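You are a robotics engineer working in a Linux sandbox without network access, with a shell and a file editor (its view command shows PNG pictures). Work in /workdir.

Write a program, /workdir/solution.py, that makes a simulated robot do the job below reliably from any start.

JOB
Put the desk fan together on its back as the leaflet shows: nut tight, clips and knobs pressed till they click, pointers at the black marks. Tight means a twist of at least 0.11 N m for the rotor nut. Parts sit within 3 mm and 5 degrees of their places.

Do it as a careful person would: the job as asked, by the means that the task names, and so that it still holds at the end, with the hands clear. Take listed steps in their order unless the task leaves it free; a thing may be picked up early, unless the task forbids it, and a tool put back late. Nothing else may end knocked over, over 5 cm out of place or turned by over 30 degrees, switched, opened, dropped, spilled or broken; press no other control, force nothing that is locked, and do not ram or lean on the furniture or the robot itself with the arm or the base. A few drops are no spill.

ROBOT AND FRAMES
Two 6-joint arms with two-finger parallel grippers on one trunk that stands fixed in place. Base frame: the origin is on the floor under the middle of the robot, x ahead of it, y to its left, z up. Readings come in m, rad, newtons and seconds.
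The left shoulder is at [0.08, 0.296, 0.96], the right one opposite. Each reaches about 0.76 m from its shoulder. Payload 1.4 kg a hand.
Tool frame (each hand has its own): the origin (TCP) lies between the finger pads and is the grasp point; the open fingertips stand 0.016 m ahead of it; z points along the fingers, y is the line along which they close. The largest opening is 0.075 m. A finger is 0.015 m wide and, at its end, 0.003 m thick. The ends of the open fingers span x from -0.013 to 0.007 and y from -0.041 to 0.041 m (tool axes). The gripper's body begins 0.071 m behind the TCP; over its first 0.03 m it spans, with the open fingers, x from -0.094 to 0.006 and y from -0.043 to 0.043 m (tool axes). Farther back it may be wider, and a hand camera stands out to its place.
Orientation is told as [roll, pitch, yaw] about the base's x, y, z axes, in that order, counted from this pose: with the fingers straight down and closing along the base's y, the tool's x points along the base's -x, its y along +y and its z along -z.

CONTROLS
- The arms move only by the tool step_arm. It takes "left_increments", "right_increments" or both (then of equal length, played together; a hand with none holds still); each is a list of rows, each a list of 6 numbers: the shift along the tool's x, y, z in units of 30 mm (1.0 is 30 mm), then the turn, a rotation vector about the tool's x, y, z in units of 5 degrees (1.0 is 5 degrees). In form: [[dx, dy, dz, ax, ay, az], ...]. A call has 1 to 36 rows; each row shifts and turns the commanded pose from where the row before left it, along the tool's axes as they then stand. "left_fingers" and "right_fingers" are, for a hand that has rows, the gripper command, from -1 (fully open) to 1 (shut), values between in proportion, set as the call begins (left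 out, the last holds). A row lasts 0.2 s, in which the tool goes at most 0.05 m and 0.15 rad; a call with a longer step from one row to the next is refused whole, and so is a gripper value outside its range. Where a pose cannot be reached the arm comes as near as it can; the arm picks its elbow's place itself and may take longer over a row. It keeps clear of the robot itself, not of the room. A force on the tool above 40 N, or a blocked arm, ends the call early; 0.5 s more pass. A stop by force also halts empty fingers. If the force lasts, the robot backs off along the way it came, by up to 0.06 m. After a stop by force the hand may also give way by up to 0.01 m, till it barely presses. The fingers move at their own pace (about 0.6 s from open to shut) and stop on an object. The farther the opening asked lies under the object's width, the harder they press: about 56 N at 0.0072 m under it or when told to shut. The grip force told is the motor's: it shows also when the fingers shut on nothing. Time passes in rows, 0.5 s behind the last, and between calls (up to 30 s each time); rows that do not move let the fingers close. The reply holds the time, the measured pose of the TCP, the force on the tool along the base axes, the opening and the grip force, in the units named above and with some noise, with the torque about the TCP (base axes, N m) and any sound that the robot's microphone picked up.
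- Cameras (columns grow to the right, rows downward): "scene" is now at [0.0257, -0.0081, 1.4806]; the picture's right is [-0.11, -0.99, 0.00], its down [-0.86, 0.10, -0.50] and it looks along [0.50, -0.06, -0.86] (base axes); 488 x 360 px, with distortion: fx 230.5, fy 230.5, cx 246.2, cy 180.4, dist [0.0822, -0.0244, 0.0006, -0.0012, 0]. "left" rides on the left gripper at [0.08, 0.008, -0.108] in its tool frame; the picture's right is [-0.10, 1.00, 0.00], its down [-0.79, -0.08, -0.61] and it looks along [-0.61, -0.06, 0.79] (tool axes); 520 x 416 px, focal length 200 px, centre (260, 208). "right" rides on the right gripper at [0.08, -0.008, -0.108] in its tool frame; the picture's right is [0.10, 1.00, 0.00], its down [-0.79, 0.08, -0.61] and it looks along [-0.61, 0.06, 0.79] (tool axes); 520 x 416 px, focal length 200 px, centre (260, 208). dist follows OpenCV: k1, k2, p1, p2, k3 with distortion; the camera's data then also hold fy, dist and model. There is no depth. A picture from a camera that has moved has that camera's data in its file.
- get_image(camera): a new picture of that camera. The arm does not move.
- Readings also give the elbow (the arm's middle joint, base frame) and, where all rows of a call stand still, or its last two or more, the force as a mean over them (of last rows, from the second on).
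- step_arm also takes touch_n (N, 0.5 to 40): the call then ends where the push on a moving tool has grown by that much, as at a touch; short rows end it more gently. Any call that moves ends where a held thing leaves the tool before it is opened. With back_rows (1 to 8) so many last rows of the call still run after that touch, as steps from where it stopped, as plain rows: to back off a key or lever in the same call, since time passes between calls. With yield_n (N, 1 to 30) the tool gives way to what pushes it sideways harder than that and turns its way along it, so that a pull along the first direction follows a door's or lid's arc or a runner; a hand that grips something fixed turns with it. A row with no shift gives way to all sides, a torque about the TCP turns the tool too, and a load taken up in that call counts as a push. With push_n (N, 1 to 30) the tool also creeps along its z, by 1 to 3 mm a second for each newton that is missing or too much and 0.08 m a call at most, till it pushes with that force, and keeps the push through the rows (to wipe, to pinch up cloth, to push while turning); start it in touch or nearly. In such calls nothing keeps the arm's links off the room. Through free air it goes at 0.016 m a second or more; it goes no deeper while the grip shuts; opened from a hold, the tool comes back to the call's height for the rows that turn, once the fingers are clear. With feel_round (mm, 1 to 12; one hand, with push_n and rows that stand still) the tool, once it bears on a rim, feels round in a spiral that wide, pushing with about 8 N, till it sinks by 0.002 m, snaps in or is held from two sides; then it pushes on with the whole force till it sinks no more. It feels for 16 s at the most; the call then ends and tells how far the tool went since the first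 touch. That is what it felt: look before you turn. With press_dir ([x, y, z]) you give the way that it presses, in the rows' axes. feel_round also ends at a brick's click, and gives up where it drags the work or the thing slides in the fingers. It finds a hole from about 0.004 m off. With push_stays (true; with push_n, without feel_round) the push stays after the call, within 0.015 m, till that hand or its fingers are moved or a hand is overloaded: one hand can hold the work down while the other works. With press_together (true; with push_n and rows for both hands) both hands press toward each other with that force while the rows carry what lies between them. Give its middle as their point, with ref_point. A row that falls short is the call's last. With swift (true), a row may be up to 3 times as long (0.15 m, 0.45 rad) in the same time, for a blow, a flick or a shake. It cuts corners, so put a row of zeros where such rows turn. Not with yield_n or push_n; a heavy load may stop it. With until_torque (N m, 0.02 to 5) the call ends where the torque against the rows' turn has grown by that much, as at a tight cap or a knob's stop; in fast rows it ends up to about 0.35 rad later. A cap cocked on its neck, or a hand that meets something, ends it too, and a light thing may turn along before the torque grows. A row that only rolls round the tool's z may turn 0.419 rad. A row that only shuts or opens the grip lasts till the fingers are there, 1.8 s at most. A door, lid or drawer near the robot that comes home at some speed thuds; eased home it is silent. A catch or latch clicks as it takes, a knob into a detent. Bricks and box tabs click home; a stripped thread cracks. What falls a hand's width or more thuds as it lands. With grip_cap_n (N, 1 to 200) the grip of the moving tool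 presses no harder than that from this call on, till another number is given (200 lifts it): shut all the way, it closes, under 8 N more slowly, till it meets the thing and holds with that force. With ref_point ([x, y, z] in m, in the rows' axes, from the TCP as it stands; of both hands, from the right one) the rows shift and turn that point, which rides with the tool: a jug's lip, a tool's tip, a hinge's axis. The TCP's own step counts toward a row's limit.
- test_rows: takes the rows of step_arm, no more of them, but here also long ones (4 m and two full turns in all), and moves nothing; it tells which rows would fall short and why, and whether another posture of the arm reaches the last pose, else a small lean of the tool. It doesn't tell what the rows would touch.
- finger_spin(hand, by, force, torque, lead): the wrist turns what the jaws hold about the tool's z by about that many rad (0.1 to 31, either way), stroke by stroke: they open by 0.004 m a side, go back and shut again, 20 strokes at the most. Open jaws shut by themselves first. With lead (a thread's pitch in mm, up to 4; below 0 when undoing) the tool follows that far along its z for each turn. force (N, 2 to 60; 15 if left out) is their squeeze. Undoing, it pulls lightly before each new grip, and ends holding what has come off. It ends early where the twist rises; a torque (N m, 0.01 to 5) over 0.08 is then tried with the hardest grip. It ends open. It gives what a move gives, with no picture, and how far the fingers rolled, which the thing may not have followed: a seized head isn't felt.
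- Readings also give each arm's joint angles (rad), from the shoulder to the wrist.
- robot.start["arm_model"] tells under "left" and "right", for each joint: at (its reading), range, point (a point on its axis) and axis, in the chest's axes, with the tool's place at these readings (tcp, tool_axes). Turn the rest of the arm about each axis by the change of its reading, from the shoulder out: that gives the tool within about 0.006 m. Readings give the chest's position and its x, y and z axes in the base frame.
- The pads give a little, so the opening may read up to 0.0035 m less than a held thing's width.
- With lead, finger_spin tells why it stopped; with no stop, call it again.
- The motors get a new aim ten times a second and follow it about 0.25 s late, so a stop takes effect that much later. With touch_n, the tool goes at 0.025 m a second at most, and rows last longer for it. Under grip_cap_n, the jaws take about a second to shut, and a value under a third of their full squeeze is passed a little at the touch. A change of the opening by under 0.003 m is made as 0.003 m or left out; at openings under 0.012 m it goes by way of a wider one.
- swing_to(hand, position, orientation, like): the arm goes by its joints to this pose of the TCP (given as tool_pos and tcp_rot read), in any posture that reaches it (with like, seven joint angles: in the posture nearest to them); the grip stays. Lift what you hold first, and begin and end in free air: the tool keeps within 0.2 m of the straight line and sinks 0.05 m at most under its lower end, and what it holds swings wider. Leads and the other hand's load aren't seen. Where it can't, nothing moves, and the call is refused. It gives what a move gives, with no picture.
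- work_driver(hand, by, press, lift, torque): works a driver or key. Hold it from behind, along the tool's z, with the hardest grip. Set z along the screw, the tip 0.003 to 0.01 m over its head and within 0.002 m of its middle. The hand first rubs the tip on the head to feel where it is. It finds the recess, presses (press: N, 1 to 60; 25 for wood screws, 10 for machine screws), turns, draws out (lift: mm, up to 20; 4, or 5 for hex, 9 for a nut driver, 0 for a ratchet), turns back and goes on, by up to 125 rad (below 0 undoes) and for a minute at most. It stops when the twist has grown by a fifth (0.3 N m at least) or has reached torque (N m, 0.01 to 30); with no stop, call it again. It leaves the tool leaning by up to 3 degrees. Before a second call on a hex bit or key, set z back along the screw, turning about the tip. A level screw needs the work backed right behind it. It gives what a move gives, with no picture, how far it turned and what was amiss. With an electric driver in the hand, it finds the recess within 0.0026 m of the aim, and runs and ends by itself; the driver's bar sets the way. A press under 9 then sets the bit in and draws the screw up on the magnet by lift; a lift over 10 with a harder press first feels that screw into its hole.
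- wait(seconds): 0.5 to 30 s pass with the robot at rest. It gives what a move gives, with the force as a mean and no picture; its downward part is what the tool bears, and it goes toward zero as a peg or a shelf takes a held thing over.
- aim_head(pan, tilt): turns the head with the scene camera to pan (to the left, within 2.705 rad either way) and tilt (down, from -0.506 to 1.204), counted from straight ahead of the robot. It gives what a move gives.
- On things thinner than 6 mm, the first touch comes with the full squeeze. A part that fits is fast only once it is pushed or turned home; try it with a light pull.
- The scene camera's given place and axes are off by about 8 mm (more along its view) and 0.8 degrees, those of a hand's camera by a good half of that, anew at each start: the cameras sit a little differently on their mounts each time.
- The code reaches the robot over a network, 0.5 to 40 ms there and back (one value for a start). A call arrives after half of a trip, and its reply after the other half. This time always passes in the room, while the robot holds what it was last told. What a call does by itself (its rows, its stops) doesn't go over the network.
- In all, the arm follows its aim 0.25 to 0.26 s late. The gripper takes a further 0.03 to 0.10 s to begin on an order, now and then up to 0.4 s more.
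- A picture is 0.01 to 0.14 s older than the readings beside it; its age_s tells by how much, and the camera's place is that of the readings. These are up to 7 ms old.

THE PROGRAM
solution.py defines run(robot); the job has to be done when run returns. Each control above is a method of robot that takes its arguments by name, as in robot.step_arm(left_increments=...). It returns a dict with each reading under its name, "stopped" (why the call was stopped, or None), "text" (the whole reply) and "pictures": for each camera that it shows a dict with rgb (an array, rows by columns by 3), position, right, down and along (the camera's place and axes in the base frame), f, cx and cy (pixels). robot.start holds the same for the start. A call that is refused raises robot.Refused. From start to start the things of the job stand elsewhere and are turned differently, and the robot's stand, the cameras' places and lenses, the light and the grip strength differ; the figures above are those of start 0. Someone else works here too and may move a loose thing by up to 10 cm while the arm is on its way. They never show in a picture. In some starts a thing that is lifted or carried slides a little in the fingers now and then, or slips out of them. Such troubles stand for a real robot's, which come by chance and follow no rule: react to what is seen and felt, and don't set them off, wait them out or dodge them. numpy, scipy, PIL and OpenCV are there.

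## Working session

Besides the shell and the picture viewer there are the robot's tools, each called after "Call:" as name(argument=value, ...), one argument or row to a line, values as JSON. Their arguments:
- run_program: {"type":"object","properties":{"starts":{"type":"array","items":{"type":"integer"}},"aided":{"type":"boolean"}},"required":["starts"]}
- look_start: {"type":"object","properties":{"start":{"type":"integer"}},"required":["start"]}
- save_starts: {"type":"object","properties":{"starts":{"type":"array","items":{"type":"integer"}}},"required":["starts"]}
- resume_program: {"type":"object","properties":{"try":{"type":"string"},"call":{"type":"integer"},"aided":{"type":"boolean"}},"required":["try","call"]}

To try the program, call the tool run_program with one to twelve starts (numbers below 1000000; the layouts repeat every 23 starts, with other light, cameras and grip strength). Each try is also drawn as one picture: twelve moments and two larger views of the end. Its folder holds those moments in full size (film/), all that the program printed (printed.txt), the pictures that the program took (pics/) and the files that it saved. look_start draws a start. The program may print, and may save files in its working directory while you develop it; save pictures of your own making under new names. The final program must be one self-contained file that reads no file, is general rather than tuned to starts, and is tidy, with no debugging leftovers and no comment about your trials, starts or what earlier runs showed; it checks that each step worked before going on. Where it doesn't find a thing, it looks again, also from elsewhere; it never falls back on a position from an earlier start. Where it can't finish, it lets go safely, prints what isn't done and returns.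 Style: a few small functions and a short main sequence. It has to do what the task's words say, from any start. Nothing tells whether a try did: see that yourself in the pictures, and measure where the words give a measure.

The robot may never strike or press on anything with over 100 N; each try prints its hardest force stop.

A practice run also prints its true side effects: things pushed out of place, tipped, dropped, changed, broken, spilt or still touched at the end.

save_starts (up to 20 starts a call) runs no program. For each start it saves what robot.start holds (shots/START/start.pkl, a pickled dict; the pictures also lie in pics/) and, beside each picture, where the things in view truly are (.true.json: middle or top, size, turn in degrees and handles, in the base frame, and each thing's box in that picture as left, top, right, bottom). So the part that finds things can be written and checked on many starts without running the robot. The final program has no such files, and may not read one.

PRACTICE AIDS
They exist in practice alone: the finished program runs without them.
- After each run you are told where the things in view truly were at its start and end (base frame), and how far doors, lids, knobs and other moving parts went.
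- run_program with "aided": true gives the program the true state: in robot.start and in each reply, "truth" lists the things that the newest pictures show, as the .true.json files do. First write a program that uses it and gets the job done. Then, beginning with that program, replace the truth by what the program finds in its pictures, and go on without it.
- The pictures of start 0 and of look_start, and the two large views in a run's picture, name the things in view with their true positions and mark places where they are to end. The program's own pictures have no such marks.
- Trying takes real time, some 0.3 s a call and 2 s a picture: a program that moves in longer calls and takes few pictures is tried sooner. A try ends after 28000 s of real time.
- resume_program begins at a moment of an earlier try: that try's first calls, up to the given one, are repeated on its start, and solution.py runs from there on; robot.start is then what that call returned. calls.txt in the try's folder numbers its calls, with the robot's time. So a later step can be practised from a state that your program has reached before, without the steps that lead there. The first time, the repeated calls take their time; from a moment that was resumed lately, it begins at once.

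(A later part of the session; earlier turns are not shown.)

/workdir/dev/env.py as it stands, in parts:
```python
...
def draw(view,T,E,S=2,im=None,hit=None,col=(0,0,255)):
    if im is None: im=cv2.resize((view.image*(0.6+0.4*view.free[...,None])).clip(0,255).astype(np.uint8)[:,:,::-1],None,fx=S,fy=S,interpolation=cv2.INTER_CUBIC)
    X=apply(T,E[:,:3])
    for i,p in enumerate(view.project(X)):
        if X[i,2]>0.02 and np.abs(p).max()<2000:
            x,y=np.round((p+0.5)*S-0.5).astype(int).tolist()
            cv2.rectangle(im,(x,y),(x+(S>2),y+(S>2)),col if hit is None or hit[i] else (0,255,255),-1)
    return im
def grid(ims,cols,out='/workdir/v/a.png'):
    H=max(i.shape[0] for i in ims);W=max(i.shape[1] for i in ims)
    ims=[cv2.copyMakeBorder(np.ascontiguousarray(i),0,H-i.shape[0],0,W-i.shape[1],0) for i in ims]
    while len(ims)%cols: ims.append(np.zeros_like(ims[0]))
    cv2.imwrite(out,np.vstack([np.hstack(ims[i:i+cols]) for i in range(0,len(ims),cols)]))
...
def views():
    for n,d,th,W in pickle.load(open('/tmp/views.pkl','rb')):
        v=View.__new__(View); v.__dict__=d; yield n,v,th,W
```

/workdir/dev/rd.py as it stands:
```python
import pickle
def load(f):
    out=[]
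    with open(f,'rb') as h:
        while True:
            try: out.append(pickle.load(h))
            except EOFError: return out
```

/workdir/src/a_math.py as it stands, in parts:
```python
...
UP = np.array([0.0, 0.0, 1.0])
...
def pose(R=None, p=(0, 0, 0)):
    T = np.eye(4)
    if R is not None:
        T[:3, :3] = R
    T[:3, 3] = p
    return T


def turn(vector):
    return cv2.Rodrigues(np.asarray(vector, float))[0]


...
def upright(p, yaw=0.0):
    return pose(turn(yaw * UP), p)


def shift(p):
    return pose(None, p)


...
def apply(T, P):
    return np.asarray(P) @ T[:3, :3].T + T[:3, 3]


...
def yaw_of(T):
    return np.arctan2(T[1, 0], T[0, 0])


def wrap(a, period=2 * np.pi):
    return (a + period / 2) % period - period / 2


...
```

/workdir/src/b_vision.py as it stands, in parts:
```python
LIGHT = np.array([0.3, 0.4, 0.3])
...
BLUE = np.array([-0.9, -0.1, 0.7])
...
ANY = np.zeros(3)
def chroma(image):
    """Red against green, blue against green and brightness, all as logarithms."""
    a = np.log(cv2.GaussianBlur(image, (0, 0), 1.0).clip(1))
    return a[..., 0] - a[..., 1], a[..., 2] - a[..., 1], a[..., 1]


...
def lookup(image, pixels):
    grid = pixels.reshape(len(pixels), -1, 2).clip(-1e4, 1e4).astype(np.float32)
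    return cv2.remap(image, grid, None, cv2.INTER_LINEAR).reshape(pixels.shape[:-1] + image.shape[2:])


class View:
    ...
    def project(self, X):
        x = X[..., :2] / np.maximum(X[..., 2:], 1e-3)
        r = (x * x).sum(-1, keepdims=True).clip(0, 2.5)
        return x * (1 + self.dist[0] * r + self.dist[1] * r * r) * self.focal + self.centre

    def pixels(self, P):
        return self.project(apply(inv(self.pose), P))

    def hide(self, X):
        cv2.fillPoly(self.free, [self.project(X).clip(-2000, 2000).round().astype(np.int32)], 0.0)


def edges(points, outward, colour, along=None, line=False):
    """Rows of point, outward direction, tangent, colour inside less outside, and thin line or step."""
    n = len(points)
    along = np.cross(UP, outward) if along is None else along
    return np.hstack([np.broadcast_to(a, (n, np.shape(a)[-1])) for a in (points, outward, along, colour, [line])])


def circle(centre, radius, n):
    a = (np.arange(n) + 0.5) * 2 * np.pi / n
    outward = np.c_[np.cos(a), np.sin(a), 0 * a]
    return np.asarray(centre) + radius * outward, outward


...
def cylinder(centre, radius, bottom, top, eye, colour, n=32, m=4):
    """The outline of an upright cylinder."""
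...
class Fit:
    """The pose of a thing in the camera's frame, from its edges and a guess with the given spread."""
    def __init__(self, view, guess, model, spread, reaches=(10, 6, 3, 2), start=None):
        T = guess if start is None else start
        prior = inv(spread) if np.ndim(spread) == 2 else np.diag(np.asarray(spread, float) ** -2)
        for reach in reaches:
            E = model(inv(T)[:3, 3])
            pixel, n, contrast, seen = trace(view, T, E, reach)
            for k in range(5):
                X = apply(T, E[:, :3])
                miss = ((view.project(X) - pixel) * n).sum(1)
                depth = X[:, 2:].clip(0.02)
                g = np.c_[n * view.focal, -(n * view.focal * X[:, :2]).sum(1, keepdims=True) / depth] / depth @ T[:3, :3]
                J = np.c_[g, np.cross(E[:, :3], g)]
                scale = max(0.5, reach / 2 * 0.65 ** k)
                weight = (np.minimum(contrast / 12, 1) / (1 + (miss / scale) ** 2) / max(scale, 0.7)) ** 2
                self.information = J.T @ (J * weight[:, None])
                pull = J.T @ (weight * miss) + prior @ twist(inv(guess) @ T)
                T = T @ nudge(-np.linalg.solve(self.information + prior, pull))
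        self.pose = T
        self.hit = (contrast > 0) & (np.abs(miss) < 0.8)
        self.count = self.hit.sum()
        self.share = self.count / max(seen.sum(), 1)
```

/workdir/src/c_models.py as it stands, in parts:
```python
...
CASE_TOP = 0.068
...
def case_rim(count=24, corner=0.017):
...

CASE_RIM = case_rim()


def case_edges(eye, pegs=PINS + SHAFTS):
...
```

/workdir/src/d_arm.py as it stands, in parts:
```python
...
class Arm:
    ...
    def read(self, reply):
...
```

```bash
cd /workdir && cat >> src/c_models.py <<'E'


# A part's frame lies on its axis at its underside. The fingers take it by a round body of that radius and
# height, with their tips at grip. It looks alike after a turn by period (0: after any). Tint weighs its chroma.
Kind = namedtuple("Kind", "name radius height grip extent period tint")
ROTOR = Kind("rotor", 0.0176, 0.023, 0.0125, 0.076, 2 * np.pi / 5, (-0.5, 0.5, 0))
NUT = Kind("nut", 0.0137, 0.012, 0.003, 0.014, 0, (-0.5, 1, 1))
GRILLE = Kind("grille", 0.02, 0.0175, 0.007, 0.087, 2 * np.pi / 24, (0, 0, 1))
CLIP = Kind("clip", 0.0154, 0.010, 0.0025, 0.0155, 0, (0, 0, -1))
BLUE_KNOB = Kind("blue knob", 0.0137, 0.014, 0.0035, 0.014, 2 * np.pi, (-0.5, 0.5, 0))
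ORANGE_KNOB = Kind("orange knob", 0.0137, 0.014, 0.0035, 0.014, 2 * np.pi, (0.4, -0.4, 0))
KNOBS = (BLUE_KNOB, ORANGE_KNOB)
BLADE = np.array([[21.7, -8.7, 5.6], [41.3, -15.6, 3.8], [60.3, -22.4, 2.5], [70.1, -18.5, 3.2], [74.3, -7.3, 5.9],
                  [74.4, 4.3, 8.4], [67.9, 11.3, 10], [60.3, 13.3, 10.3], [42.3, 11, 9.6], [21.9, 8.6, 9]]) / 1000


def part_edges(kind, eye):
    top = (0, 0, kind.height)
    rim, outward = circle(top, kind.radius, 32)
    found = [edges(rim, outward, LIGHT if kind is GRILLE else ANY)]
    if kind is ROTOR:
        found.append(edges(*circle(top, 0.0036, 12), -LIGHT))
        for k in range(5):
            blade = BLADE @ turn(UP * k * kind.period).T
            along = np.diff(blade, axis=0)
            tangent = along / norm(along, axis=1, keepdims=True)
            found += [edges(blade[:-1] + t * along, np.cross(tangent, UP), BLUE, tangent) for t in (0.25, 0.75)]
    elif kind is GRILLE:
        found.append(edges(*circle((0, 0, 0.0043), 0.0864, 60), LIGHT))
        found.append(edges(*circle((0, 0, 0.0048), 0.0787, 48), -LIGHT))
        points, outward = circle((0, 0, 0.0043), 0.066, 24)
        found.append(edges(points, np.cross(UP, outward), LIGHT, outward, line=True))
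    else:
        near = outward[:, :2] @ eye[:2] > kind.radius
        found.append(edges(rim[near] - top, outward[near], ANY))
        found.append(cylinder((0, 0), kind.radius, 0.002, kind.height - 0.002, eye, ANY, 1, 3)[1:])
    return np.vstack(found)


def hull(kind):
    if kind.extent < 0.02:
        return np.vstack([circle((0, 0, z), kind.extent + 0.001, 12)[0] for z in (0, kind.height)])
    return np.vstack([circle((0, 0, 0.004), kind.extent + 0.002, 24)[0], circle((0, 0, kind.height), kind.radius, 12)[0]])


def top_colours(view, kind, T, share=0.7, n=90):
    """Colours round a ring on the part's top, and where they are in view."""
    pixel = view.project(apply(T, circle((0, 0, kind.height), share * kind.radius, n)[0]))
    return lookup(view.image, pixel), lookup(view.free, pixel) > 0.99


def looks_like(view, kind, T):
    colours, seen = top_colours(view, kind, T)
    if seen.mean() < 0.4:
        return False
    red, green, blue = np.log(np.median(colours[seen], axis=0).clip(1))
    even = np.subtract(*np.percentile(np.log(colours[seen, 1].clip(1)), [75, 25])) < 0.2
    if kind in (ROTOR, BLUE_KNOB):
        return even and blue - red > 0.4
    if kind is ORANGE_KNOB:
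        return even and red - green > 0.35
    return even and abs(red - green) < 0.13 and abs(blue - green) < 0.16


def pointer_turn(view, kind, T):
    """How far a knob's white pointer is turned from the x axis of its frame T, or None if it can't be seen."""
    rings = [top_colours(view, kind, T, share) for share in (0.5, 0.6, 0.7, 0.8)]
    white = sum(colours.min(1) * seen for colours, seen in rings)
    white = (white - np.median(white)).clip(0)
    if white.max() < 80:
        return None
    peak = white.argmax() + np.arange(-7, 8)
    weight = (white[peak % 90] - 0.3 * white.max()).clip(0)
    return (peak + 0.5) @ weight / weight.sum() * 2 * np.pi / 90


def spots(view, kind, level):
    """Places that stand out all round with the kind's tint, the clearest first."""
    step = 0.002
    places = np.dstack(np.broadcast_arrays(*np.ogrid[0.3:0.85:step, -0.65:0.65:step], level + 0.6 * kind.height))
    pixel = view.pixels(places)
    tint = lookup((np.dstack(chroma(view.image)) @ kind.tint).astype(np.float32), pixel)
    free = lookup(view.free, pixel) > 0.99
    blur, ring = (0.022, 0.086) if kind is ROTOR else (0.004, kind.radius + 0.009)
    inner = cv2.GaussianBlur(tint * free, (0, 0), blur / step) / cv2.GaussianBlur(free + np.float32(1e-6), (0, 0), blur / step)
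    shifts = [tuple(offset) for offset in (circle(0, ring / step, 12)[0][:, :2]).round().astype(int)]
    contrast = [(inner - np.roll(tint, offset, (0, 1))) * np.roll(free, offset, (0, 1)) for offset in shifts]
    score = cv2.GaussianBlur(np.sort(contrast, axis=0)[2:6].mean(0) * free, (0, 0), 1.0)
    peaks = (score > 0.06) & (score == cv2.dilate(score, np.ones((11, 11))))
    return places[peaks][np.argsort(-score[peaks])] - UP * 0.6 * kind.height


def fit_part(view, kind, guess, spread, reaches=(4, 3, 2, 2)):
    """Fit a part near a guess (camera's frame). The fit's pose has the part's own turn where that shows."""
    turns = np.arange(8) * kind.period / 8 if kind is ROTOR and spread[5] > 0.3 else [0.0]
    fits = [Fit(view, guess @ upright((0, 0, 0), yaw), lambda eye: part_edges(kind, eye), spread, reaches) for yaw in turns]
    fit = max(fits, key=lambda fit: fit.count)
    fit.good = fit.share > 0.6 and fit.count > 18 and looks_like(view, kind, fit.pose)
    if kind in KNOBS and fit.good:
        yaw = pointer_turn(view, kind, fit.pose)
        fit.good = yaw is not None
        fit.pose = fit.pose @ upright((0, 0, 0), yaw or 0.0)
    return fit


def find_parts(view, kind, level):
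    """Poses of all parts of a kind that lie in the view at about that level."""
    found = []
    for place in spots(view, kind, level)[:8]:
        spread = [0.006, 0.006, 0.004, 0.15, 0.15, 0.4]
        fit = fit_part(view, kind, inv(view.pose) @ shift(place), spread, (7, 5, 3, 2) if kind.extent > 0.02 else (3, 3, 2, 2))
        T = view.pose @ fit.pose
        if fit.good and all(norm(T[:2, 3] - other[:2, 3]) > 0.02 for other in found):
            found.append(T)
            view.log.append((fit.share, fit.count))
    return found
E
sed -i '1s/^/from collections import namedtuple\n\n/' src/a_math.py
python - <<'E'
s=open('/workdir/src/b_vision.py').read()
s=s.replace("""        cv2.fillPoly(self.free, [self.project(X).clip(-2000, 2000).round().astype(np.int32)], 0.0)
""","""        cv2.fillPoly(self.free, [self.project(X).clip(-2000, 2000).round().astype(np.int32)], 0.0)

    def without(self, P):
        \"\"\"A copy in which the body that these points (base frame) span is hidden too.\"\"\"
        other = copy.copy(self)
        X = apply(inv(self.pose), P)
        X[:, 2] = X[:, 2].clip(0.01)
        outline = cv2.convexHull(self.project(X).clip(-9000, 9000).astype(np.int32))
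        other.free = cv2.fillPoly(self.free.copy(), [outline], 0.0)
        return other
""")
open('/workdir/src/b_vision.py','w').write(s)
s=open('/workdir/src/c_models.py').read()
s=s.replace("CASE_RIM = case_rim()\n","CASE_RIM = case_rim()\nCASE_HULL = np.vstack([CASE_RIM[0], CASE_RIM[0] + CASE_TOP * UP])\n")
open('/workdir/src/c_models.py','w').write(s)
E
sed -i '1s/^/import copy\n/' src/a_math.py
cat > dev/t3.py <<'E'
exec(open('/workdir/dev/env.py').read())
N={'fan rotor':ROTOR,'rotor nut':NUT,'front grille':GRILLE,'grille clip':CLIP,'speed knob':BLUE_KNOB,'timer knob':ORANGE_KNOB}
err={k:[] for k in N}; t0=time.time()
for n,v,th,W in views():
    v=v.without(apply(W,CASE_HULL))
    for name,k in N.items():
        v.log=[]; F=find_parts(v,k,0.746); used=set()
        for x in th:
            if x['name']!=name: continue
            c=np.array(x['centre'],float)+([0.0011,0.0044,0] if k is ROTOR else 0)
            vis=np.mean(lookup(v.free,v.pixels(c+circle(0,k.radius+0.003,12)[0]))>0.99)
            m=[i for i,T in enumerate(F) if norm(apply(T,[0,0,(k.height+.002)/2])[:2]-c[:2])<0.012]
            if m:
                T=F[m[0]]; used.add(m[0]); tilt=np.degrees(np.arccos(T[2,2]))
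                err[name].append(np.r_[(apply(T,[0,0,(k.height+.002)/2])-c)*1000,tilt-x['tilt'],np.degrees(wrap(yaw_of(T)-np.radians(x['yaw']+(90 if k in KNOBS else 0)),k.period or 1e-9)),v.log[m[0]]])
            elif vis>0.9: print('miss',n,name,c,x['tilt'],'dist',norm(v.pose[:3,3]-c).round(2),[int(norm(p[:2]-c[:2])*1000) for p in spots(v,k,0.746)[:8]])
        for i,T in enumerate(F):
            if i not in used: print('false',n,name,(T[:3,3]-W[:3,3]*[0,1,0]).round(3),np.round(v.log[i],2))
for k,e in err.items(): e=np.array(e); print(k,len(e),e.mean(0).round(2),e.std(0).round(2),'min',e[:,5:].min(0).round(2))
print(time.time()-t0)
E
python dev/t3.py
```

```text
false s0l0 rotor nut [0.609 0.487 0.745] [ 0.61 33.  ]
miss s0l1 grille clip [ 0.495 -0.165  0.754] 0 dist 0.48 [373, 9, 411, 232, 183, 456, 106, 490]
miss s0l1 grille clip [ 0.515 -0.271  0.752] 25 dist 0.56 [268, 116, 305, 317, 279, 552, 3, 589]
miss s0l2 grille clip [ 0.495 -0.165  0.754] 0 dist 0.42 [486, 483, 10, 592, 421, 646, 622, 103]
miss s0l2 grille clip [ 0.515 -0.271  0.752] 25 dist 0.5 [591, 590, 117, 697, 528, 741, 723, 9]
miss s0l2 grille clip [0.49  0.26  0.754] 0 dist 0.34 [71, 61, 416, 171, 10, 291, 223, 528]
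miss s0l3 grille clip [0.49  0.26  0.754] 0 dist 0.23 [191, 165, 271, 252, 210, 358, 216, 74]
miss s10l0 rotor nut [0.535 0.15  0.755] 0 dist 0.4 [337, 379, 353, 7, 78, 140, 408, 100]
miss s10l0 grille clip [0.49  0.21  0.754] 0 dist 0.37 [325, 76, 288, 11, 150, 171, 180, 180]
miss s10l1 grille clip [ 0.506 -0.292  0.754] 0 dist 0.59 [7, 319, 294, 108, 526, 683, 284, 676]
miss s10l1 grille clip [ 0.592 -0.388  0.746] 0 dist 0.69 [134, 448, 222, 22, 607, 760, 411, 757]
miss s10l1 grille clip [0.49  0.21  0.754] 0 dist 0.33 [494, 320, 796, 583, 148, 255, 285, 232]
miss s10l1 speed knob [0.535 0.275 0.756] 0 dist 0.35 [83, 151, 93, 5, 187, 162, 182, 79]
miss s10l2 grille clip [ 0.506 -0.292  0.754] 0 dist 0.53 [564, 664, 707, 8, 669, 101, 255, 585]
miss s10l2 grille clip [ 0.592 -0.388  0.746] 0 dist 0.64 [663, 762, 781, 137, 765, 27, 383, 695]
miss s10l2 grille clip [0.49  0.21  0.754] 0 dist 0.33 [71, 167, 283, 494, 177, 580, 322, 95]
miss s10l2 timer knob [0.452 0.295 0.756] 0 dist 0.34 [4, 149, 179, 204, 484, 217, 319, 195]
miss s10l3 rotor nut [0.535 0.15  0.755] 0 dist 0.29 [351, 403, 371, 382, 230, 128, 7, 136]
miss s10l3 grille clip [0.49  0.21  0.754] 0 dist 0.25 [344, 150, 306, 11, 195, 183, 174, 163]
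miss s13l0 rotor nut [0.535 0.05  0.755] 0 dist 0.44 [319, 363, 337, 7, 421, 122, 79, 139]
miss s13l0 grille clip [0.49  0.11  0.754] 0 dist 0.39 [81, 274, 11, 310, 62, 150, 288, 334]
miss s13l1 rotor nut [0.535 0.05  0.755] 0 dist 0.37 [335, 124, 187, 135, 6, 79, 115, 99]
miss s13l1 grille clip [ 0.505 -0.407  0.754] 0 dist 0.68 [7, 544, 385, 581, 521, 94, 356, 81]
miss s13l1 timer knob [0.457 0.183 0.756] 0 dist 0.31 [5, 172, 197, 196, 236]
false s13l2 front grille [ 0.652 -0.232  0.743] [ 0.81 82.  ]
miss s13l2 grille clip [0.49  0.11  0.754] 0 dist 0.31 [73, 195, 12, 156, 208, 355, 316, 195]
false s13l2 speed knob [0.703 0.198 0.745] [ 0.62 33.  ]
miss s13l3 rotor nut [0.535 0.05  0.755] 0 dist 0.34 [329, 375, 345, 133, 141, 10, 122, 100]
miss s13l3 grille clip [0.49  0.11  0.754] 0 dist 0.29 [13, 321, 83, 62, 284, 162, 136, 262]
false s14l0 front grille [ 0.653 -0.236  0.741] [ 0.8 49. ]
miss s14l0 grille clip [0.49  0.16  0.754] 0 dist 0.37 [78, 315, 11, 152, 334, 280, 76, 290]
miss s14l0 timer knob [0.475 0.225 0.756] 0 dist 0.35 [5, 150, 175, 215, 176, 214, 263, 225]
miss s14l1 rotor nut [0.535 0.1   0.755] 0 dist 0.34 [136, 140, 99, 187, 83, 176, 124, 115]
miss s14l1 grille clip [ 0.495 -0.265  0.754] 0 dist 0.56 [280, 457, 3, 365, 601, 487, 109, 239]
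miss s14l1 grille clip [ 0.472 -0.375  0.751] 20 dist 0.65 [355, 569, 112, 255, 713, 599, 3, 329]
miss s14l1 grille clip [0.49  0.16  0.754] 0 dist 0.32 [293, 148, 424, 790, 211, 71, 532, 257]
miss s14l1 speed knob [0.535 0.225 0.756] 0 dist 0.33 [83, 151, 3, 187, 92, 162, 77, 295]
miss s14l2 front grille [ 0.645 -0.27   0.758] 0 dist 0.57 [728, 551, 19, 501, 533, 398, 650, 94]
false s14l2 front grille [ 0.652 -0.23   0.744] [ 0.76 84.  ]
miss s14l2 grille clip [ 0.495 -0.265  0.754] 0 dist 0.5 [8, 487, 423, 483, 598, 584, 616, 630]
miss s14l2 grille clip [0.49  0.16  0.754] 0 dist 0.31 [418, 71, 14, 62, 189, 166, 246, 275]
miss s14l3 rotor nut [0.535 0.1   0.755] 0 dist 0.31 [341, 391, 357, 141, 135, 9, 100, 78]
miss s14l3 grille clip [0.49  0.16  0.754] 0 dist 0.26 [13, 332, 152, 82, 62, 196, 294, 134]
miss s15l0 rotor nut [0.535 0.2   0.755] 0 dist 0.38 [345, 391, 361, 140, 80, 232, 6, 408]
miss s15l0 timer knob [0.451 0.361 0.756] 0 dist 0.34 [5, 216, 186, 254, 208, 250, 107, 263]
miss s15l1 grille clip [ 0.495 -0.165  0.754] 0 dist 0.47 [373, 9, 234, 439, 183, 154, 456, 478]
miss s15l1 grille clip [ 0.547 -0.334  0.746] 0 dist 0.62 [211, 185, 388, 274, 349, 22, 608, 584]
miss s15l2 grille clip [ 0.495 -0.165  0.754] 0 dist 0.42 [497, 10, 645, 419, 150, 634, 488, 167]
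miss s15l2 grille clip [ 0.547 -0.334  0.746] 0 dist 0.57 [666, 186, 794, 591, 27, 786, 647, 326]
miss s15l2 grille clip [0.49  0.26  0.754] 0 dist 0.33 [76, 416, 290, 11, 571, 266, 129, 350]
miss s15l3 rotor nut [0.535 0.2   0.755] 0 dist 0.26 [238, 367, 136, 6, 142, 103, 190, 81]
miss s15l3 grille clip [0.49  0.26  0.754] 0 dist 0.23 [195, 165, 79, 215, 150, 271, 242, 193]
miss s18l0 grille clip [ 0.651 -0.337  0.746] 0 dist 0.78 [26, 903, 607, 879, 713, 622, 758, 757]
miss s18l0 grille clip [0.49  0.26  0.754] 0 dist 0.36 [591, 334, 150, 296, 114, 10, 201, 212]
miss s18l1 grille clip [ 0.519 -0.247  0.754] 0 dist 0.55 [290, 324, 9, 365, 305, 527, 265, 135]
miss s18l2 grille clip [ 0.519 -0.247  0.754] 0 dist 0.5 [567, 224, 714, 11, 502, 599, 133, 564]
miss s18l2 grille clip [ 0.651 -0.337  0.746] 0 dist 0.63 [679, 383, 779, 168, 615, 697, 28, 648]
miss s18l2 grille clip [0.49  0.26  0.754] 0 dist 0.35 [61, 374, 288, 496, 11, 104, 591, 131]
miss s18l2 speed knob [0.545 0.361 0.756] 0 dist 0.43 [118, 88, 150, 14, 199, 99, 179, 183]
miss s18l3 rotor nut [0.535 0.2   0.755] 0 dist 0.27 [366, 238, 166, 137, 103, 7, 81, 190]
miss s18l3 grille clip [0.49  0.26  0.754] 0 dist 0.24 [162, 194, 356, 272, 244, 222, 107, 180]
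false s18l3 speed knob [0.617 0.267 0.745] [ 0.6 32. ]
miss s3l1 grille clip [ 0.504 -0.254  0.754] 0 dist 0.54 [286, 295, 316, 8, 354, 67, 538, 255]
miss s3l1 grille clip [ 0.52  -0.34   0.746] 0 dist 0.62 [202, 372, 231, 95, 269, 20, 619, 338]
miss s3l2 grille clip [ 0.504 -0.254  0.754] 0 dist 0.49 [725, 10, 510, 606, 62, 574, 707, 706]
miss s3l2 grille clip [ 0.52  -0.34   0.746] 0 dist 0.56 [803, 98, 597, 692, 26, 656, 788, 789]
miss s3l2 grille clip [0.49  0.26  0.754] 0 dist 0.34 [287, 504, 10, 103, 576, 131, 246, 220]
miss s3l3 rotor nut [0.535 0.2   0.755] 0 dist 0.26 [238, 365, 160, 136, 6, 103, 190, 81]
miss s3l3 grille clip [0.49  0.26  0.754] 0 dist 0.23 [162, 193, 183, 101, 274, 254, 150, 222]
false s6l0 rotor nut [ 0.657 -0.242  0.748] [ 0.6 32. ]
false s6l0 front grille [ 0.653 -0.235  0.741] [ 0.8 47. ]
miss s6l0 grille clip [0.49  0.16  0.754] 0 dist 0.38 [11, 87, 319, 158, 281, 76, 62, 199]
miss s6l1 grille clip [ 0.495 -0.265  0.754] 0 dist 0.56 [365, 280, 5, 502, 457, 610, 594, 600]
miss s6l1 grille clip [0.49  0.16  0.754] 0 dist 0.33 [790, 293, 422, 84, 148, 244, 189, 207]
miss s6l2 grille clip [ 0.495 -0.265  0.754] 0 dist 0.5 [10, 211, 500, 224, 423, 483, 631, 599]
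miss s6l2 grille clip [ 0.687 -0.433  0.746] 0 dist 0.72 [264, 465, 685, 31, 626, 686, 761, 767]
miss s6l2 grille clip [0.49  0.16  0.754] 0 dist 0.32 [416, 295, 83, 595, 12, 61, 278, 192]
miss s6l3 grille clip [0.49  0.16  0.754] 0 dist 0.27 [12, 333, 62, 198, 152, 87, 294, 135]
miss s0r0 grille clip [ 0.51  -0.1    0.754] 0 dist 0.41 [445, 472, 506, 11, 75, 421, 444, 172]
miss s0r0 grille clip [ 0.495 -0.165  0.754] 0 dist 0.38 [379, 407, 441, 55, 11, 488, 377, 107]
miss s0r0 grille clip [ 0.515 -0.271  0.752] 25 dist 0.37 [275, 302, 335, 161, 103, 587, 279, 17]
miss s0r1 grille clip [ 0.51  -0.1    0.754] 0 dist 0.34 [423, 422, 354, 11, 65, 540, 561, 586]
miss s0r1 grille clip [0.49  0.26  0.754] 0 dist 0.56 [63, 77, 6, 368, 424, 185, 215, 227]
false s0r2 rotor nut [0.646 0.43  0.743] [ 0.75 40.  ]
miss s0r2 grille clip [ 0.51  -0.1    0.754] 0 dist 0.32 [352, 422, 421, 63, 14, 170, 575, 423]
miss s0r2 grille clip [ 0.495 -0.165  0.754] 0 dist 0.31 [417, 488, 485, 13, 65, 105, 642, 490]
miss s0r2 grille clip [ 0.515 -0.271  0.752] 25 dist 0.36 [523, 593, 592, 117, 172, 15, 743, 589]
miss s0r2 grille clip [0.49  0.26  0.754] 0 dist 0.49 [8, 74, 60, 418, 360, 530, 240, 135]
miss s0r3 grille clip [ 0.51  -0.1    0.754] 0 dist 0.3 [11, 79, 439, 434, 170, 457, 452, 463]
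miss s0r3 grille clip [ 0.495 -0.165  0.754] 0 dist 0.26 [55, 13, 379, 373, 105, 403, 396, 411]
miss s0r3 grille clip [ 0.515 -0.271  0.752] 25 dist 0.25 [161, 98, 272, 265, 17, 299, 292, 309]
false s0r4 rotor nut [0.851 0.038 0.744] [ 0.62 29.  ]
miss s0r4 grille clip [ 0.51  -0.1    0.754] 0 dist 0.33 [425, 12, 77, 424, 145, 173, 184, 186]
miss s0r4 grille clip [ 0.495 -0.165  0.754] 0 dist 0.29 [489, 54, 11, 477, 137, 113, 178, 191]
miss s0r4 grille clip [ 0.515 -0.271  0.752] 25 dist 0.27 [596, 159, 96, 541, 148, 19, 177, 202]
miss s0r4 timer knob [0.475 0.325 0.756] 0 dist 0.67 [3]
miss s14r0 grille clip [ 0.51  -0.2    0.754] 0 dist 0.37 [178, 430, 422, 11, 75, 389, 592, 152]
miss s14r0 grille clip [ 0.495 -0.265  0.754] 0 dist 0.35 [112, 365, 489, 59, 11, 455, 658, 89]
miss s14r0 grille clip [ 0.472 -0.375  0.751] 20 dist 0.36 [16, 255, 601, 171, 103, 567, 770, 53]
miss s14r1 grille clip [0.49  0.16  0.754] 0 dist 0.46 [61, 76, 7, 179, 204, 292, 356, 404]
false s14r1 timer knob [0.61  0.583 0.742] [ 0.78 42.  ]
miss s14r2 grille clip [ 0.51  -0.2    0.754] 0 dist 0.33 [420, 421, 352, 65, 594, 11, 422, 563]
miss s14r2 grille clip [ 0.495 -0.265  0.754] 0 dist 0.34 [486, 485, 417, 12, 660, 71, 489, 629]
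miss s14r2 grille clip [ 0.472 -0.375  0.751] 20 dist 0.4 [598, 595, 527, 115, 771, 183, 601, 742]
miss s14r2 grille clip [0.49  0.16  0.754] 0 dist 0.41 [73, 62, 9, 420, 302, 354, 133, 229]
miss s14r2 timer knob [0.475 0.225 0.756] 0 dist 0.45 [4, 176, 148, 217, 176, 235, 523, 224]
miss s14r3 grille clip [ 0.51  -0.2    0.754] 0 dist 0.25 [11, 72, 135, 137, 164, 449, 193, 465]
miss s14r3 grille clip [ 0.495 -0.265  0.754] 0 dist 0.23 [55, 7, 127, 110, 177, 394, 195, 414]
miss s14r4 grille clip [ 0.51  -0.2    0.754] 0 dist 0.28 [423, 11, 374, 455, 225, 128, 230, 137]
miss s14r4 timer knob [0.475 0.225 0.756] 0 dist 0.57 [3]
false s15r0 fan rotor [0.657 0.228 0.742] [ 0.78 64.  ]
miss s15r0 grille clip [ 0.51  -0.1    0.754] 0 dist 0.41 [445, 470, 514, 11, 75, 423, 236, 611]
miss s15r0 grille clip [ 0.495 -0.165  0.754] 0 dist 0.37 [379, 405, 449, 55, 11, 490, 174, 677]
miss s15r0 grille clip [ 0.547 -0.334  0.746] 0 dist 0.38 [221, 242, 282, 228, 173, 647, 19, 827]
false s15r0 speed knob [0.685 0.263 0.744] [ 0.61 33.  ]
miss s15r1 grille clip [ 0.51  -0.1    0.754] 0 dist 0.34 [434, 354, 461, 9, 65, 536, 628, 584]
miss s15r1 grille clip [0.49  0.26  0.754] 0 dist 0.55 [79, 6, 104, 368, 424, 179, 269, 225]
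false s15r1 grille clip [0.52  0.282 0.745] [ 0.66 35.  ]
miss s15r1 speed knob [0.522 0.339 0.756] 0 dist 0.62 [3, 22, 437, 503, 79, 203, 362]
miss s15r1 timer knob [0.451 0.361 0.756] 0 dist 0.63 [5, 21, 169]
false s15r1 timer knob [0.452 0.326 0.742] [ 1. 54.]
miss s15r2 fan rotor [0.6501 0.2654 0.76  ] 0 dist 0.57 [164, 174, 182, 14, 34]
miss s15r2 grille clip [ 0.51  -0.1    0.754] 0 dist 0.31 [352, 434, 220, 12, 579, 424, 68, 596]
miss s15r2 grille clip [ 0.495 -0.165  0.754] 0 dist 0.3 [417, 499, 158, 65, 645, 491, 13, 663]
miss s15r2 grille clip [ 0.547 -0.334  0.746] 0 dist 0.4 [589, 668, 23, 239, 806, 649, 183, 815]
miss s15r2 grille clip [0.49  0.26  0.754] 0 dist 0.49 [10, 79, 581, 360, 242, 134, 422, 287]
miss s15r2 speed knob [0.522 0.339 0.756] 0 dist 0.57 [150, 6, 101, 25, 167, 223, 119, 186]
false s15r2 speed knob [0.686 0.262 0.743] [ 0.68 36.  ]
miss s15r3 grille clip [ 0.51  -0.1    0.754] 0 dist 0.3 [11, 79, 230, 460, 436, 432, 446, 485]
miss s15r3 grille clip [ 0.495 -0.165  0.754] 0 dist 0.26 [55, 13, 168, 407, 376, 370, 389, 437]
miss s15r3 grille clip [ 0.547 -0.334  0.746] 0 dist 0.26 [228, 168, 19, 234, 199, 195, 213, 272]
miss s15r4 grille clip [ 0.51  -0.1    0.754] 0 dist 0.32 [12, 220, 77, 146, 186, 710, 224, 176]
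miss s15r4 grille clip [ 0.495 -0.165  0.754] 0 dist 0.28 [54, 195, 11, 138, 191, 777, 214, 119]
false s18r0 rotor nut [ 0.723 -0.249  0.743] [ 0.7 38. ]
miss s18r0 grille clip [ 0.51  -0.1    0.754] 0 dist 0.4 [443, 11, 264, 445, 142, 442, 434, 437]
miss s18r0 grille clip [ 0.651 -0.337  0.746] 0 dist 0.45 [269, 270, 21, 300, 163, 205, 227, 215]
false s18r0 speed knob [0.685 0.263 0.744] [ 0.65 35.  ]
miss s18r1 grille clip [ 0.51  -0.1    0.754] 0 dist 0.33 [423, 354, 256, 457, 542, 549, 11, 582]
miss s18r1 grille clip [ 0.651 -0.337  0.746] 0 dist 0.43 [681, 613, 21, 701, 788, 791, 275, 830]
miss s18r1 grille clip [0.49  0.26  0.754] 0 dist 0.54 [63, 7, 602, 110, 186, 197, 366, 223]
miss s18r2 grille clip [ 0.51  -0.1    0.754] 0 dist 0.32 [352, 12, 253, 421, 137, 574, 453, 595]
miss s18r2 grille clip [ 0.519 -0.247  0.754] 0 dist 0.35 [500, 148, 133, 563, 12, 718, 599, 735]
miss s18r2 grille clip [ 0.651 -0.337  0.746] 0 dist 0.48 [611, 282, 26, 645, 172, 804, 697, 807]
miss s18r2 grille clip [0.49  0.26  0.754] 0 dist 0.48 [8, 360, 600, 134, 498, 236, 106, 285]
miss s18r3 grille clip [ 0.51  -0.1    0.754] 0 dist 0.29 [11, 264, 142, 437, 434, 451, 457, 476]
miss s18r3 grille clip [ 0.519 -0.247  0.754] 0 dist 0.24 [137, 142, 5, 291, 288, 311, 318, 344]
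miss s18r3 grille clip [ 0.651 -0.337  0.746] 0 dist 0.34 [270, 21, 161, 203, 207, 193, 193, 203]
miss s18r4 grille clip [ 0.51  -0.1    0.754] 0 dist 0.32 [421, 12, 262, 144, 144, 222, 214, 163]
miss s18r4 grille clip [ 0.651 -0.337  0.746] 0 dist 0.35 [679, 266, 19, 160, 160, 172, 104, 417]
miss s18r4 timer knob [0.475 0.325 0.756] 0 dist 0.66 [5]
miss s6r0 grille clip [ 0.51  -0.2    0.754] 0 dist 0.37 [595, 431, 422, 11, 74, 352, 586, 394]
miss s6r1 grille clip [0.49  0.16  0.754] 0 dist 0.47 [61, 89, 7, 194, 168, 215, 358, 282]
miss s6r2 grille clip [ 0.51  -0.2    0.754] 0 dist 0.33 [421, 352, 434, 65, 580, 266, 11, 565]
miss s6r2 grille clip [ 0.495 -0.265  0.754] 0 dist 0.34 [485, 417, 500, 12, 645, 228, 71, 632]
miss s6r2 grille clip [ 0.687 -0.433  0.746] 0 dist 0.55 [687, 619, 684, 266, 828, 26, 303, 792]
miss s6r2 grille clip [0.49  0.16  0.754] 0 dist 0.42 [62, 9, 85, 420, 223, 600, 354, 231]
miss s6r2 timer knob [0.475 0.225 0.756] 0 dist 0.46 [4, 176, 148, 176, 209, 237, 226, 331]
miss s6r3 grille clip [ 0.51  -0.2    0.754] 0 dist 0.25 [271, 11, 71, 158, 456, 168, 476, 488]
miss s6r3 grille clip [ 0.495 -0.265  0.754] 0 dist 0.23 [232, 55, 5, 126, 402, 103, 427, 441]
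miss s6r3 grille clip [ 0.687 -0.433  0.746] 0 dist 0.39 [23, 288, 249, 134, 191, 201, 195, 201]
miss s6r4 grille clip [ 0.51  -0.2    0.754] 0 dist 0.28 [423, 10, 454, 56, 367, 160, 197, 225]
false s6r4 speed knob [0.683 0.261 0.744] [ 0.6 32. ]
miss s6r4 timer knob [0.475 0.225 0.756] 0 dist 0.57 [3]
fan rotor 37 [  0.36  -0.16  -0.06   0.52  -0.04   0.92 114.19] [ 1.17  0.94  1.28  0.23  0.21  0.07 18.46] min [ 0.72 79.  ]
rotor nut 21 [ 1.47  0.15 -2.48  2.94  0.    0.82 43.38] [0.62 0.92 0.31 2.77 0.   0.06 3.44] min [ 0.69 36.  ]
front grille 36 [  2.06  -2.3   -1.74   0.65  -1.13   0.92 129.72] [ 1.8   2.97  1.22  0.37  7.22  0.07 27.58] min [ 0.77 70.  ]
grille clip 14 [ 0.12  1.13 -1.29  2.2   0.    0.81 39.36] [0.33 2.98 1.14 2.12 0.   0.09 6.8 ] min [ 0.62 23.  ]
speed knob 33 [ 0.56  1.84 -0.91  2.4  -1.01  0.91 48.55] [1.4  2.29 1.27 3.04 7.78 0.04 3.  ] min [ 0.75 36.  ]
timer knob 16 [-0.32  0.84 -0.22  0.77  4.59  0.89 47.5 ] [1.57 1.21 1.02 6.95 5.87 0.1  5.57] min [ 0.62 33.  ]
59.126585960388184
```

```bash
cd /workdir && python - <<'E'
s=open('src/c_models.py').read()
a=s.index("def looks_like"); b=s.index("def pointer_turn")
s=s[:a]+'''def has_colour(kind, colour):
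    """Whether colours (logarithms of red, green and blue) suit the kind."""
    red, green, blue = np.moveaxis(colour, -1, 0)
    if kind in (ROTOR, BLUE_KNOB):
        return blue - red > 0.4
    if kind is ORANGE_KNOB:
        return red - green > 0.35
    return (np.abs(red - green) < 0.13) & (np.abs(blue - green + 0.03) < 0.16)


def looks_like(view, kind, T):
    colours, seen = top_colours(view, kind, T)
    if seen.mean() < 0.4:
        return False
    colours = np.log(colours[seen].clip(1))
    even = np.subtract(*np.percentile(colours[:, 1], [75, 25])) < 0.15
    return even and has_colour(kind, np.median(colours, axis=0))


def stands_out(view, kind, T):
    """Whether a grey or white part is darker or lighter than what it lies on."""
    top, seen = top_colours(view, kind, T)
    around, free = top_colours(view, kind, T, 1.6)
    ratio = np.median(top[seen, 2]) / np.median(around[free, 2]) if free.any() else 1.0
    return ratio < 0.97 if kind is CLIP else ratio > 1.03 if kind in (NUT, GRILLE) else True


'''+s[b:]
a=s.index("def spots"); b=s.index("def fit_part")
s=s[:a]+'''def spots(view, kind, level):
    """Places where the view shows a smooth round top of the kind's size and colour, the clearest first."""
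    step, (x, y) = 0.002, view.pose[:2, 3]
    places = np.dstack(np.broadcast_arrays(*np.ogrid[0.3:0.8:step, y - 0.35:y + 0.35:step], level + kind.height))
    pixel = view.pixels(places)
    image = cv2.GaussianBlur(np.log(lookup(view.image, pixel).clip(15)), (0, 0), 0.7)
    free = cv2.erode(lookup(view.free, pixel), np.ones((3, 3))) > 0.99
    dx, dy = np.gradient(image, axis=(0, 1))
    xx, xy, yy = (dx * dx).sum(2), (dx * dy).sum(2), (dy * dy).sum(2)
    score = np.zeros(free.shape)
    for c, s, _ in circle(0, 1, 24)[1]:
        across = np.sqrt((c * c * xx + 2 * c * s * xy + s * s * yy).clip(0))
        rim = (across - np.sqrt((xx + yy - across ** 2).clip(0))).clip(0, 0.06) * free / (24 * 0.06)
        score += np.roll(rim, (-round(c * kind.radius / step), -round(s * kind.radius / step)), (0, 1))
    rough = cv2.medianBlur((np.sqrt(xx + yy) * 500).clip(0, 255).astype(np.uint8), 11) / 500
    score = cv2.GaussianBlur(score - (kind in (NUT, GRILLE, CLIP)) * 4 * rough, (0, 0), 0.7)
    score *= free * has_colour(kind, cv2.blur(image, (9, 9)))
    peaks = (score > 0.25) & (score == cv2.dilate(score, np.ones((11, 11))))
    return places[peaks][np.argsort(-score[peaks])] - UP * kind.height


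'''+s[b:]
s=s.replace('''    turns = np.arange(8) * kind.period / 8 if kind is ROTOR and spread[5] > 0.3 else [0.0]''','''    turns = np.arange(0, kind.period, 0.13) if kind in (ROTOR, GRILLE) and spread[5] > 0.3 else [0.0]''')
s=s.replace("fit.share > 0.6 and fit.count > 18","fit.share > 0.65 and fit.count > 18")
s=s.replace("        if fit.good and all(","        if fit.good and stands_out(view, kind, fit.pose) and all(")
s=s.replace(" Tint weighs its chroma.","").replace(" period tint"," period")
import re
s=re.sub(r', \((-?[\d.]+, -?[\d.]+, -?[\d.]+)\)\)\n(?=[A-Z_]+ = )',')\n',s)
open('src/c_models.py','w').write(s)
s=open('dev/t3.py').read()
s=s.replace("elif vis>0.9:","elif vis>0.9 and norm(v.pose[:3,3]-c)<0.47:")
open('dev/t3.py','w').write(s)
E
grep -n "Kind(" src/c_models.py; python dev/t3.py > /tmp/o.txt; grep -c miss /tmp/o.txt; grep -c false /tmp/o.txt; grep miss /tmp/o.txt | head -12; grep false /tmp/o.txt | head -12; tail -7 /tmp/o.txt
```

```text
97:ROTOR = Kind("rotor", 0.0176, 0.023, 0.0125, 0.076, 2 * np.pi / 5)
98:NUT = Kind("nut", 0.0137, 0.012, 0.003, 0.014, 0)
99:GRILLE = Kind("grille", 0.02, 0.0175, 0.007, 0.087, 2 * np.pi / 24)
100:CLIP = Kind("clip", 0.0154, 0.010, 0.0025, 0.0155, 0)
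101:BLUE_KNOB = Kind("blue knob", 0.0137, 0.014, 0.0035, 0.014, 2 * np.pi)
102:ORANGE_KNOB = Kind("orange knob", 0.0137, 0.014, 0.0035, 0.014, 2 * np.pi)
13
5
miss s0l3 grille clip [0.49  0.26  0.754] 0 dist 0.23 [0, 75, 323, 340, 205, 232, 296, 243]
miss s14l1 grille clip [0.49  0.16  0.754] 0 dist 0.32 [0, 76, 202, 246, 187, 166, 118, 100]
miss s14l2 grille clip [0.49  0.16  0.754] 0 dist 0.31 [4, 76, 93, 324, 162, 53, 282, 192]
miss s3l0 timer knob [0.438 0.345 0.753] 28 dist 0.34 [2, 274, 237]
miss s0r2 grille clip [ 0.515 -0.271  0.752] 25 dist 0.36 [107, 171, 177, 1, 65, 149, 344, 308]
miss s0r3 grille clip [ 0.515 -0.271  0.752] 25 dist 0.25 [109, 173, 4, 171, 201, 48, 97, 103]
miss s14r0 grille clip [ 0.472 -0.375  0.751] 20 dist 0.36 [177, 111, 212, 1, 247, 148, 139, 107]
miss s14r2 grille clip [ 0.472 -0.375  0.751] 20 dist 0.4 [539, 109, 177, 211, 5, 244, 601, 39]
miss s14r2 timer knob [0.475 0.225 0.756] 0 dist 0.45 [15]
miss s14r3 grille clip [ 0.495 -0.265  0.754] 0 dist 0.23 [66, 1, 161, 237, 34, 209, 229, 39]
miss s15r1 grille clip [ 0.51  -0.1    0.754] 0 dist 0.34 [66, 1, 159, 257, 159, 232, 208, 126]
miss s18r1 grille clip [ 0.51  -0.1    0.754] 0 dist 0.33 [2, 268, 144, 154, 256, 163, 97, 241]
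false s18l3 speed knob [0.655 0.217 0.746] [ 0.66 35.  ]
false s3l1 grille clip [ 0.706 -0.205  0.745] [ 0.72 38.  ]
false s14r1 rotor nut [0.722 0.171 0.745] [ 0.67 22.  ]
false s6r1 rotor nut [0.721 0.171 0.746] [ 0.76 22.  ]
false s6r2 grille clip [ 0.677 -0.375  0.747] [ 0.94 50.  ]
fan rotor 32 [  1.03   0.22  -0.59   0.49   0.01   0.94 118.78] [ 0.95  0.77  1.03  0.2   0.25  0.05 16.54] min [ 0.78 61.  ]
rotor nut 32 [ 0.75  0.1  -1.7   2.68 -0.    0.84 44.47] [0.6  0.67 0.46 3.37 0.   0.07 3.82] min [ 0.66 35.  ]
front grille 28 [  1.12  -0.85  -0.98   0.44  -1.02   0.95 140.21] [ 1.03  1.3   0.62  0.21  7.32  0.04 20.73] min [  0.83 100.  ]
grille clip 90 [-0.29  0.42 -0.34  1.91 -0.    0.89 46.2 ] [2.35 1.67 2.38 4.09 0.   0.07 5.04] min [ 0.68 24.  ]
speed knob 28 [ 0.69  1.11 -1.3   1.75 -2.02  0.92 48.86] [0.76 0.88 0.75 1.05 6.72 0.04 2.18] min [ 0.77 41.  ]
timer knob 17 [ 0.27  0.62 -1.41  1.92  1.5   0.87 44.94] [0.39 0.73 0.66 1.9  3.42 0.09 6.97] min [ 0.65 30.  ]
91.01286554336548
```

```bash
cd /workdir && sed -i 's/        points, outward = circle((0, 0, 0.0043), 0.066, 24)/        points, outward = (a @ turn(UP * kind.period \/ 2) for a in circle((0, 0, 0.0043), 0.066, 24))/' src/c_models.py && cat > dev/t4.py <<'E'
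exec(open('/workdir/dev/env.py').read())
Q=[('s0l3',CLIP,(.49,.26)),('s14l1',CLIP,(.49,.16)),('s14l2',CLIP,(.49,.16)),('s3l0',ORANGE_KNOB,(.438,.345)),('s0r2',CLIP,(.515,-.271)),('s0r3',CLIP,(.515,-.271)),('s14r0',CLIP,(.472,-.375)),('s14r2',CLIP,(.472,-.375)),('s14r3',CLIP,(.495,-.265)),('s15r1',CLIP,(.51,-.1)),('s18r1',CLIP,(.51,-.1)),('s3l1',CLIP,(.706,-.255+.05+.05))]
V={n:v.without(apply(W,CASE_HULL)) for n,v,th,W in views()}; ims=[]
for n,k,c in Q:
    v=V[n]; S=spots(v,k,0.746); p=S[norm(S[:,:2]-c,axis=1).argmin()]
    f=fit_part(v,k,inv(v.pose)@shift(p),[0.006, 0.006, 0.004, 0.15, 0.15, 0.4],(3,3,2,2)); T=f.pose
    print(n,f.share.round(2),f.count,looks_like(v,k,T),stands_out(v,k,T),np.degrees(np.arccos((v.pose@T)[2,2])).round(),np.log(np.median(top_colours(v,k,T)[0],0)).round(2))
    c=v.project(T[:3,3]+T[:3,2]*.007).astype(int)*5; im=draw(v,T,part_edges(k,inv(T)[:3,3]),5,hit=f.hit); ims.append(cv2.getRectSubPix(im,(240,240),(float(c[0]),float(c[1]))))
grid(ims,6)
for n,v,th,W in views():
    for x in th:
        if x['name']=='speed knob' and 'l' in n:
            v.log=[]; F=[T for T in find_parts(v,BLUE_KNOB,0.746) if norm(T[:2,3]-x['centre'][:2])<0.01]
            if F: print(x['yaw'],round(np.degrees(wrap(yaw_of(F[0])-np.radians(x['yaw']+90))),1),end='; ')
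E
python dev/t4.py
```

```text
s0l3 0.04 2 True True 6.0 [4.61 4.62 4.63]
s14l1 0.64 34 True True 0.0 [4.05 4.1  4.13]
s14l2 0.87 45 False True 20.0 [4.15 4.18 4.18]
s3l0 0.56 29 True True 6.0 [4.73 4.23 3.58]Traceback (most recent call last):
  File "/workdir/dev/t4.py", line 8, in <module>
    c=v.project(T[:3,3]+T[:3,2]*.007).astype(int)*5; im=draw(v,T,part_edges(k,inv(T)[:3,3]),5,hit=f.hit); ims.append(cv2.getRectSubPix(im,(240,240),(float(c[0]),float(c[1]))))
                                                        ~~~~^^^^^^^^^^^^^^^^^^^^^^^^^^^^^^^^^^^^^^^^^^^^
  File "<string>", line 12, in draw
IndexError: index 52 is out of bounds for axis 0 with size 52
```

View /workdir/v/a.png

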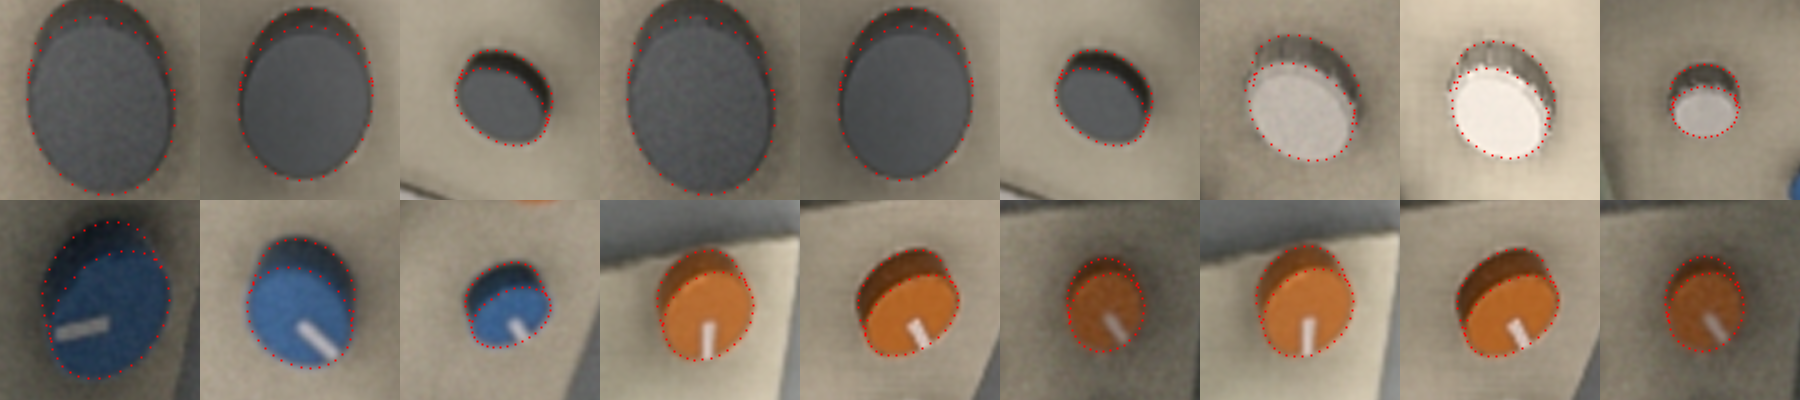

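```bash
cd /workdir && sed -i 's/        self.pose = T$/        self.pose, self.edges = T, E/' src/b_vision.py && sed -i 's/draw(v,T,part_edges(k,inv(T)\[:3,3\]),5/draw(v,T,f.edges,5/' dev/t4.py && python dev/t4.py
```

```text
s0l3 0.04 2 True True 6.0 [4.61 4.62 4.63]
s14l1 0.64 34 True True 0.0 [4.05 4.1  4.13]
s14l2 0.87 45 False True 20.0 [4.15 4.18 4.18]
s3l0 0.56 29 True True 6.0 [4.73 4.23 3.58]
s0r2 0.57 30 False True 7.0 [4.22 4.23 4.24]
s0r3 0.53 27 True True 8.0 [4.45 4.48 4.5 ]
s14r0 0.57 30 False True 6.0 [3.98 4.02 4.05]
s14r2 0.55 29 False True 6.0 [4.16 4.18 4.17]
s14r3 0.65 34 False True 6.0 [4.39 4.4  4.42]
s15r1 0.21 11 True True 2.0 [3.97 4.01 4.04]
s18r1 0.15 8 True True 3.0 [4.35 4.4  4.41]
s3l1 0.72 38 True True 3.0 [5.05 4.99 4.87]
-55.0 -5.5; -55.0 0.9; -55.0 -3.2; -55.0 -6.1; -55.0 -0.7; -55.0 -1.2; -55.0 -5.0; -55.0 -7.5; -55.0 -2.6; -55.0 -5.1; -55.0 -6.9; -55.0 -7.3; -55.0 -0.7; -55.0 -2.3; -55.0 -5.0; -177.0 6.0; -177.0 13.5; -177.0 7.4; 176.0 10.4; 176.0 11.4; 176.0 8.3; -3.0 -10.9; -3.0 -11.1; -3.0 -8.4; -36.0 -7.5; -36.0 -4.0; -36.0 -6.5; -36.0 -6.8; 
```

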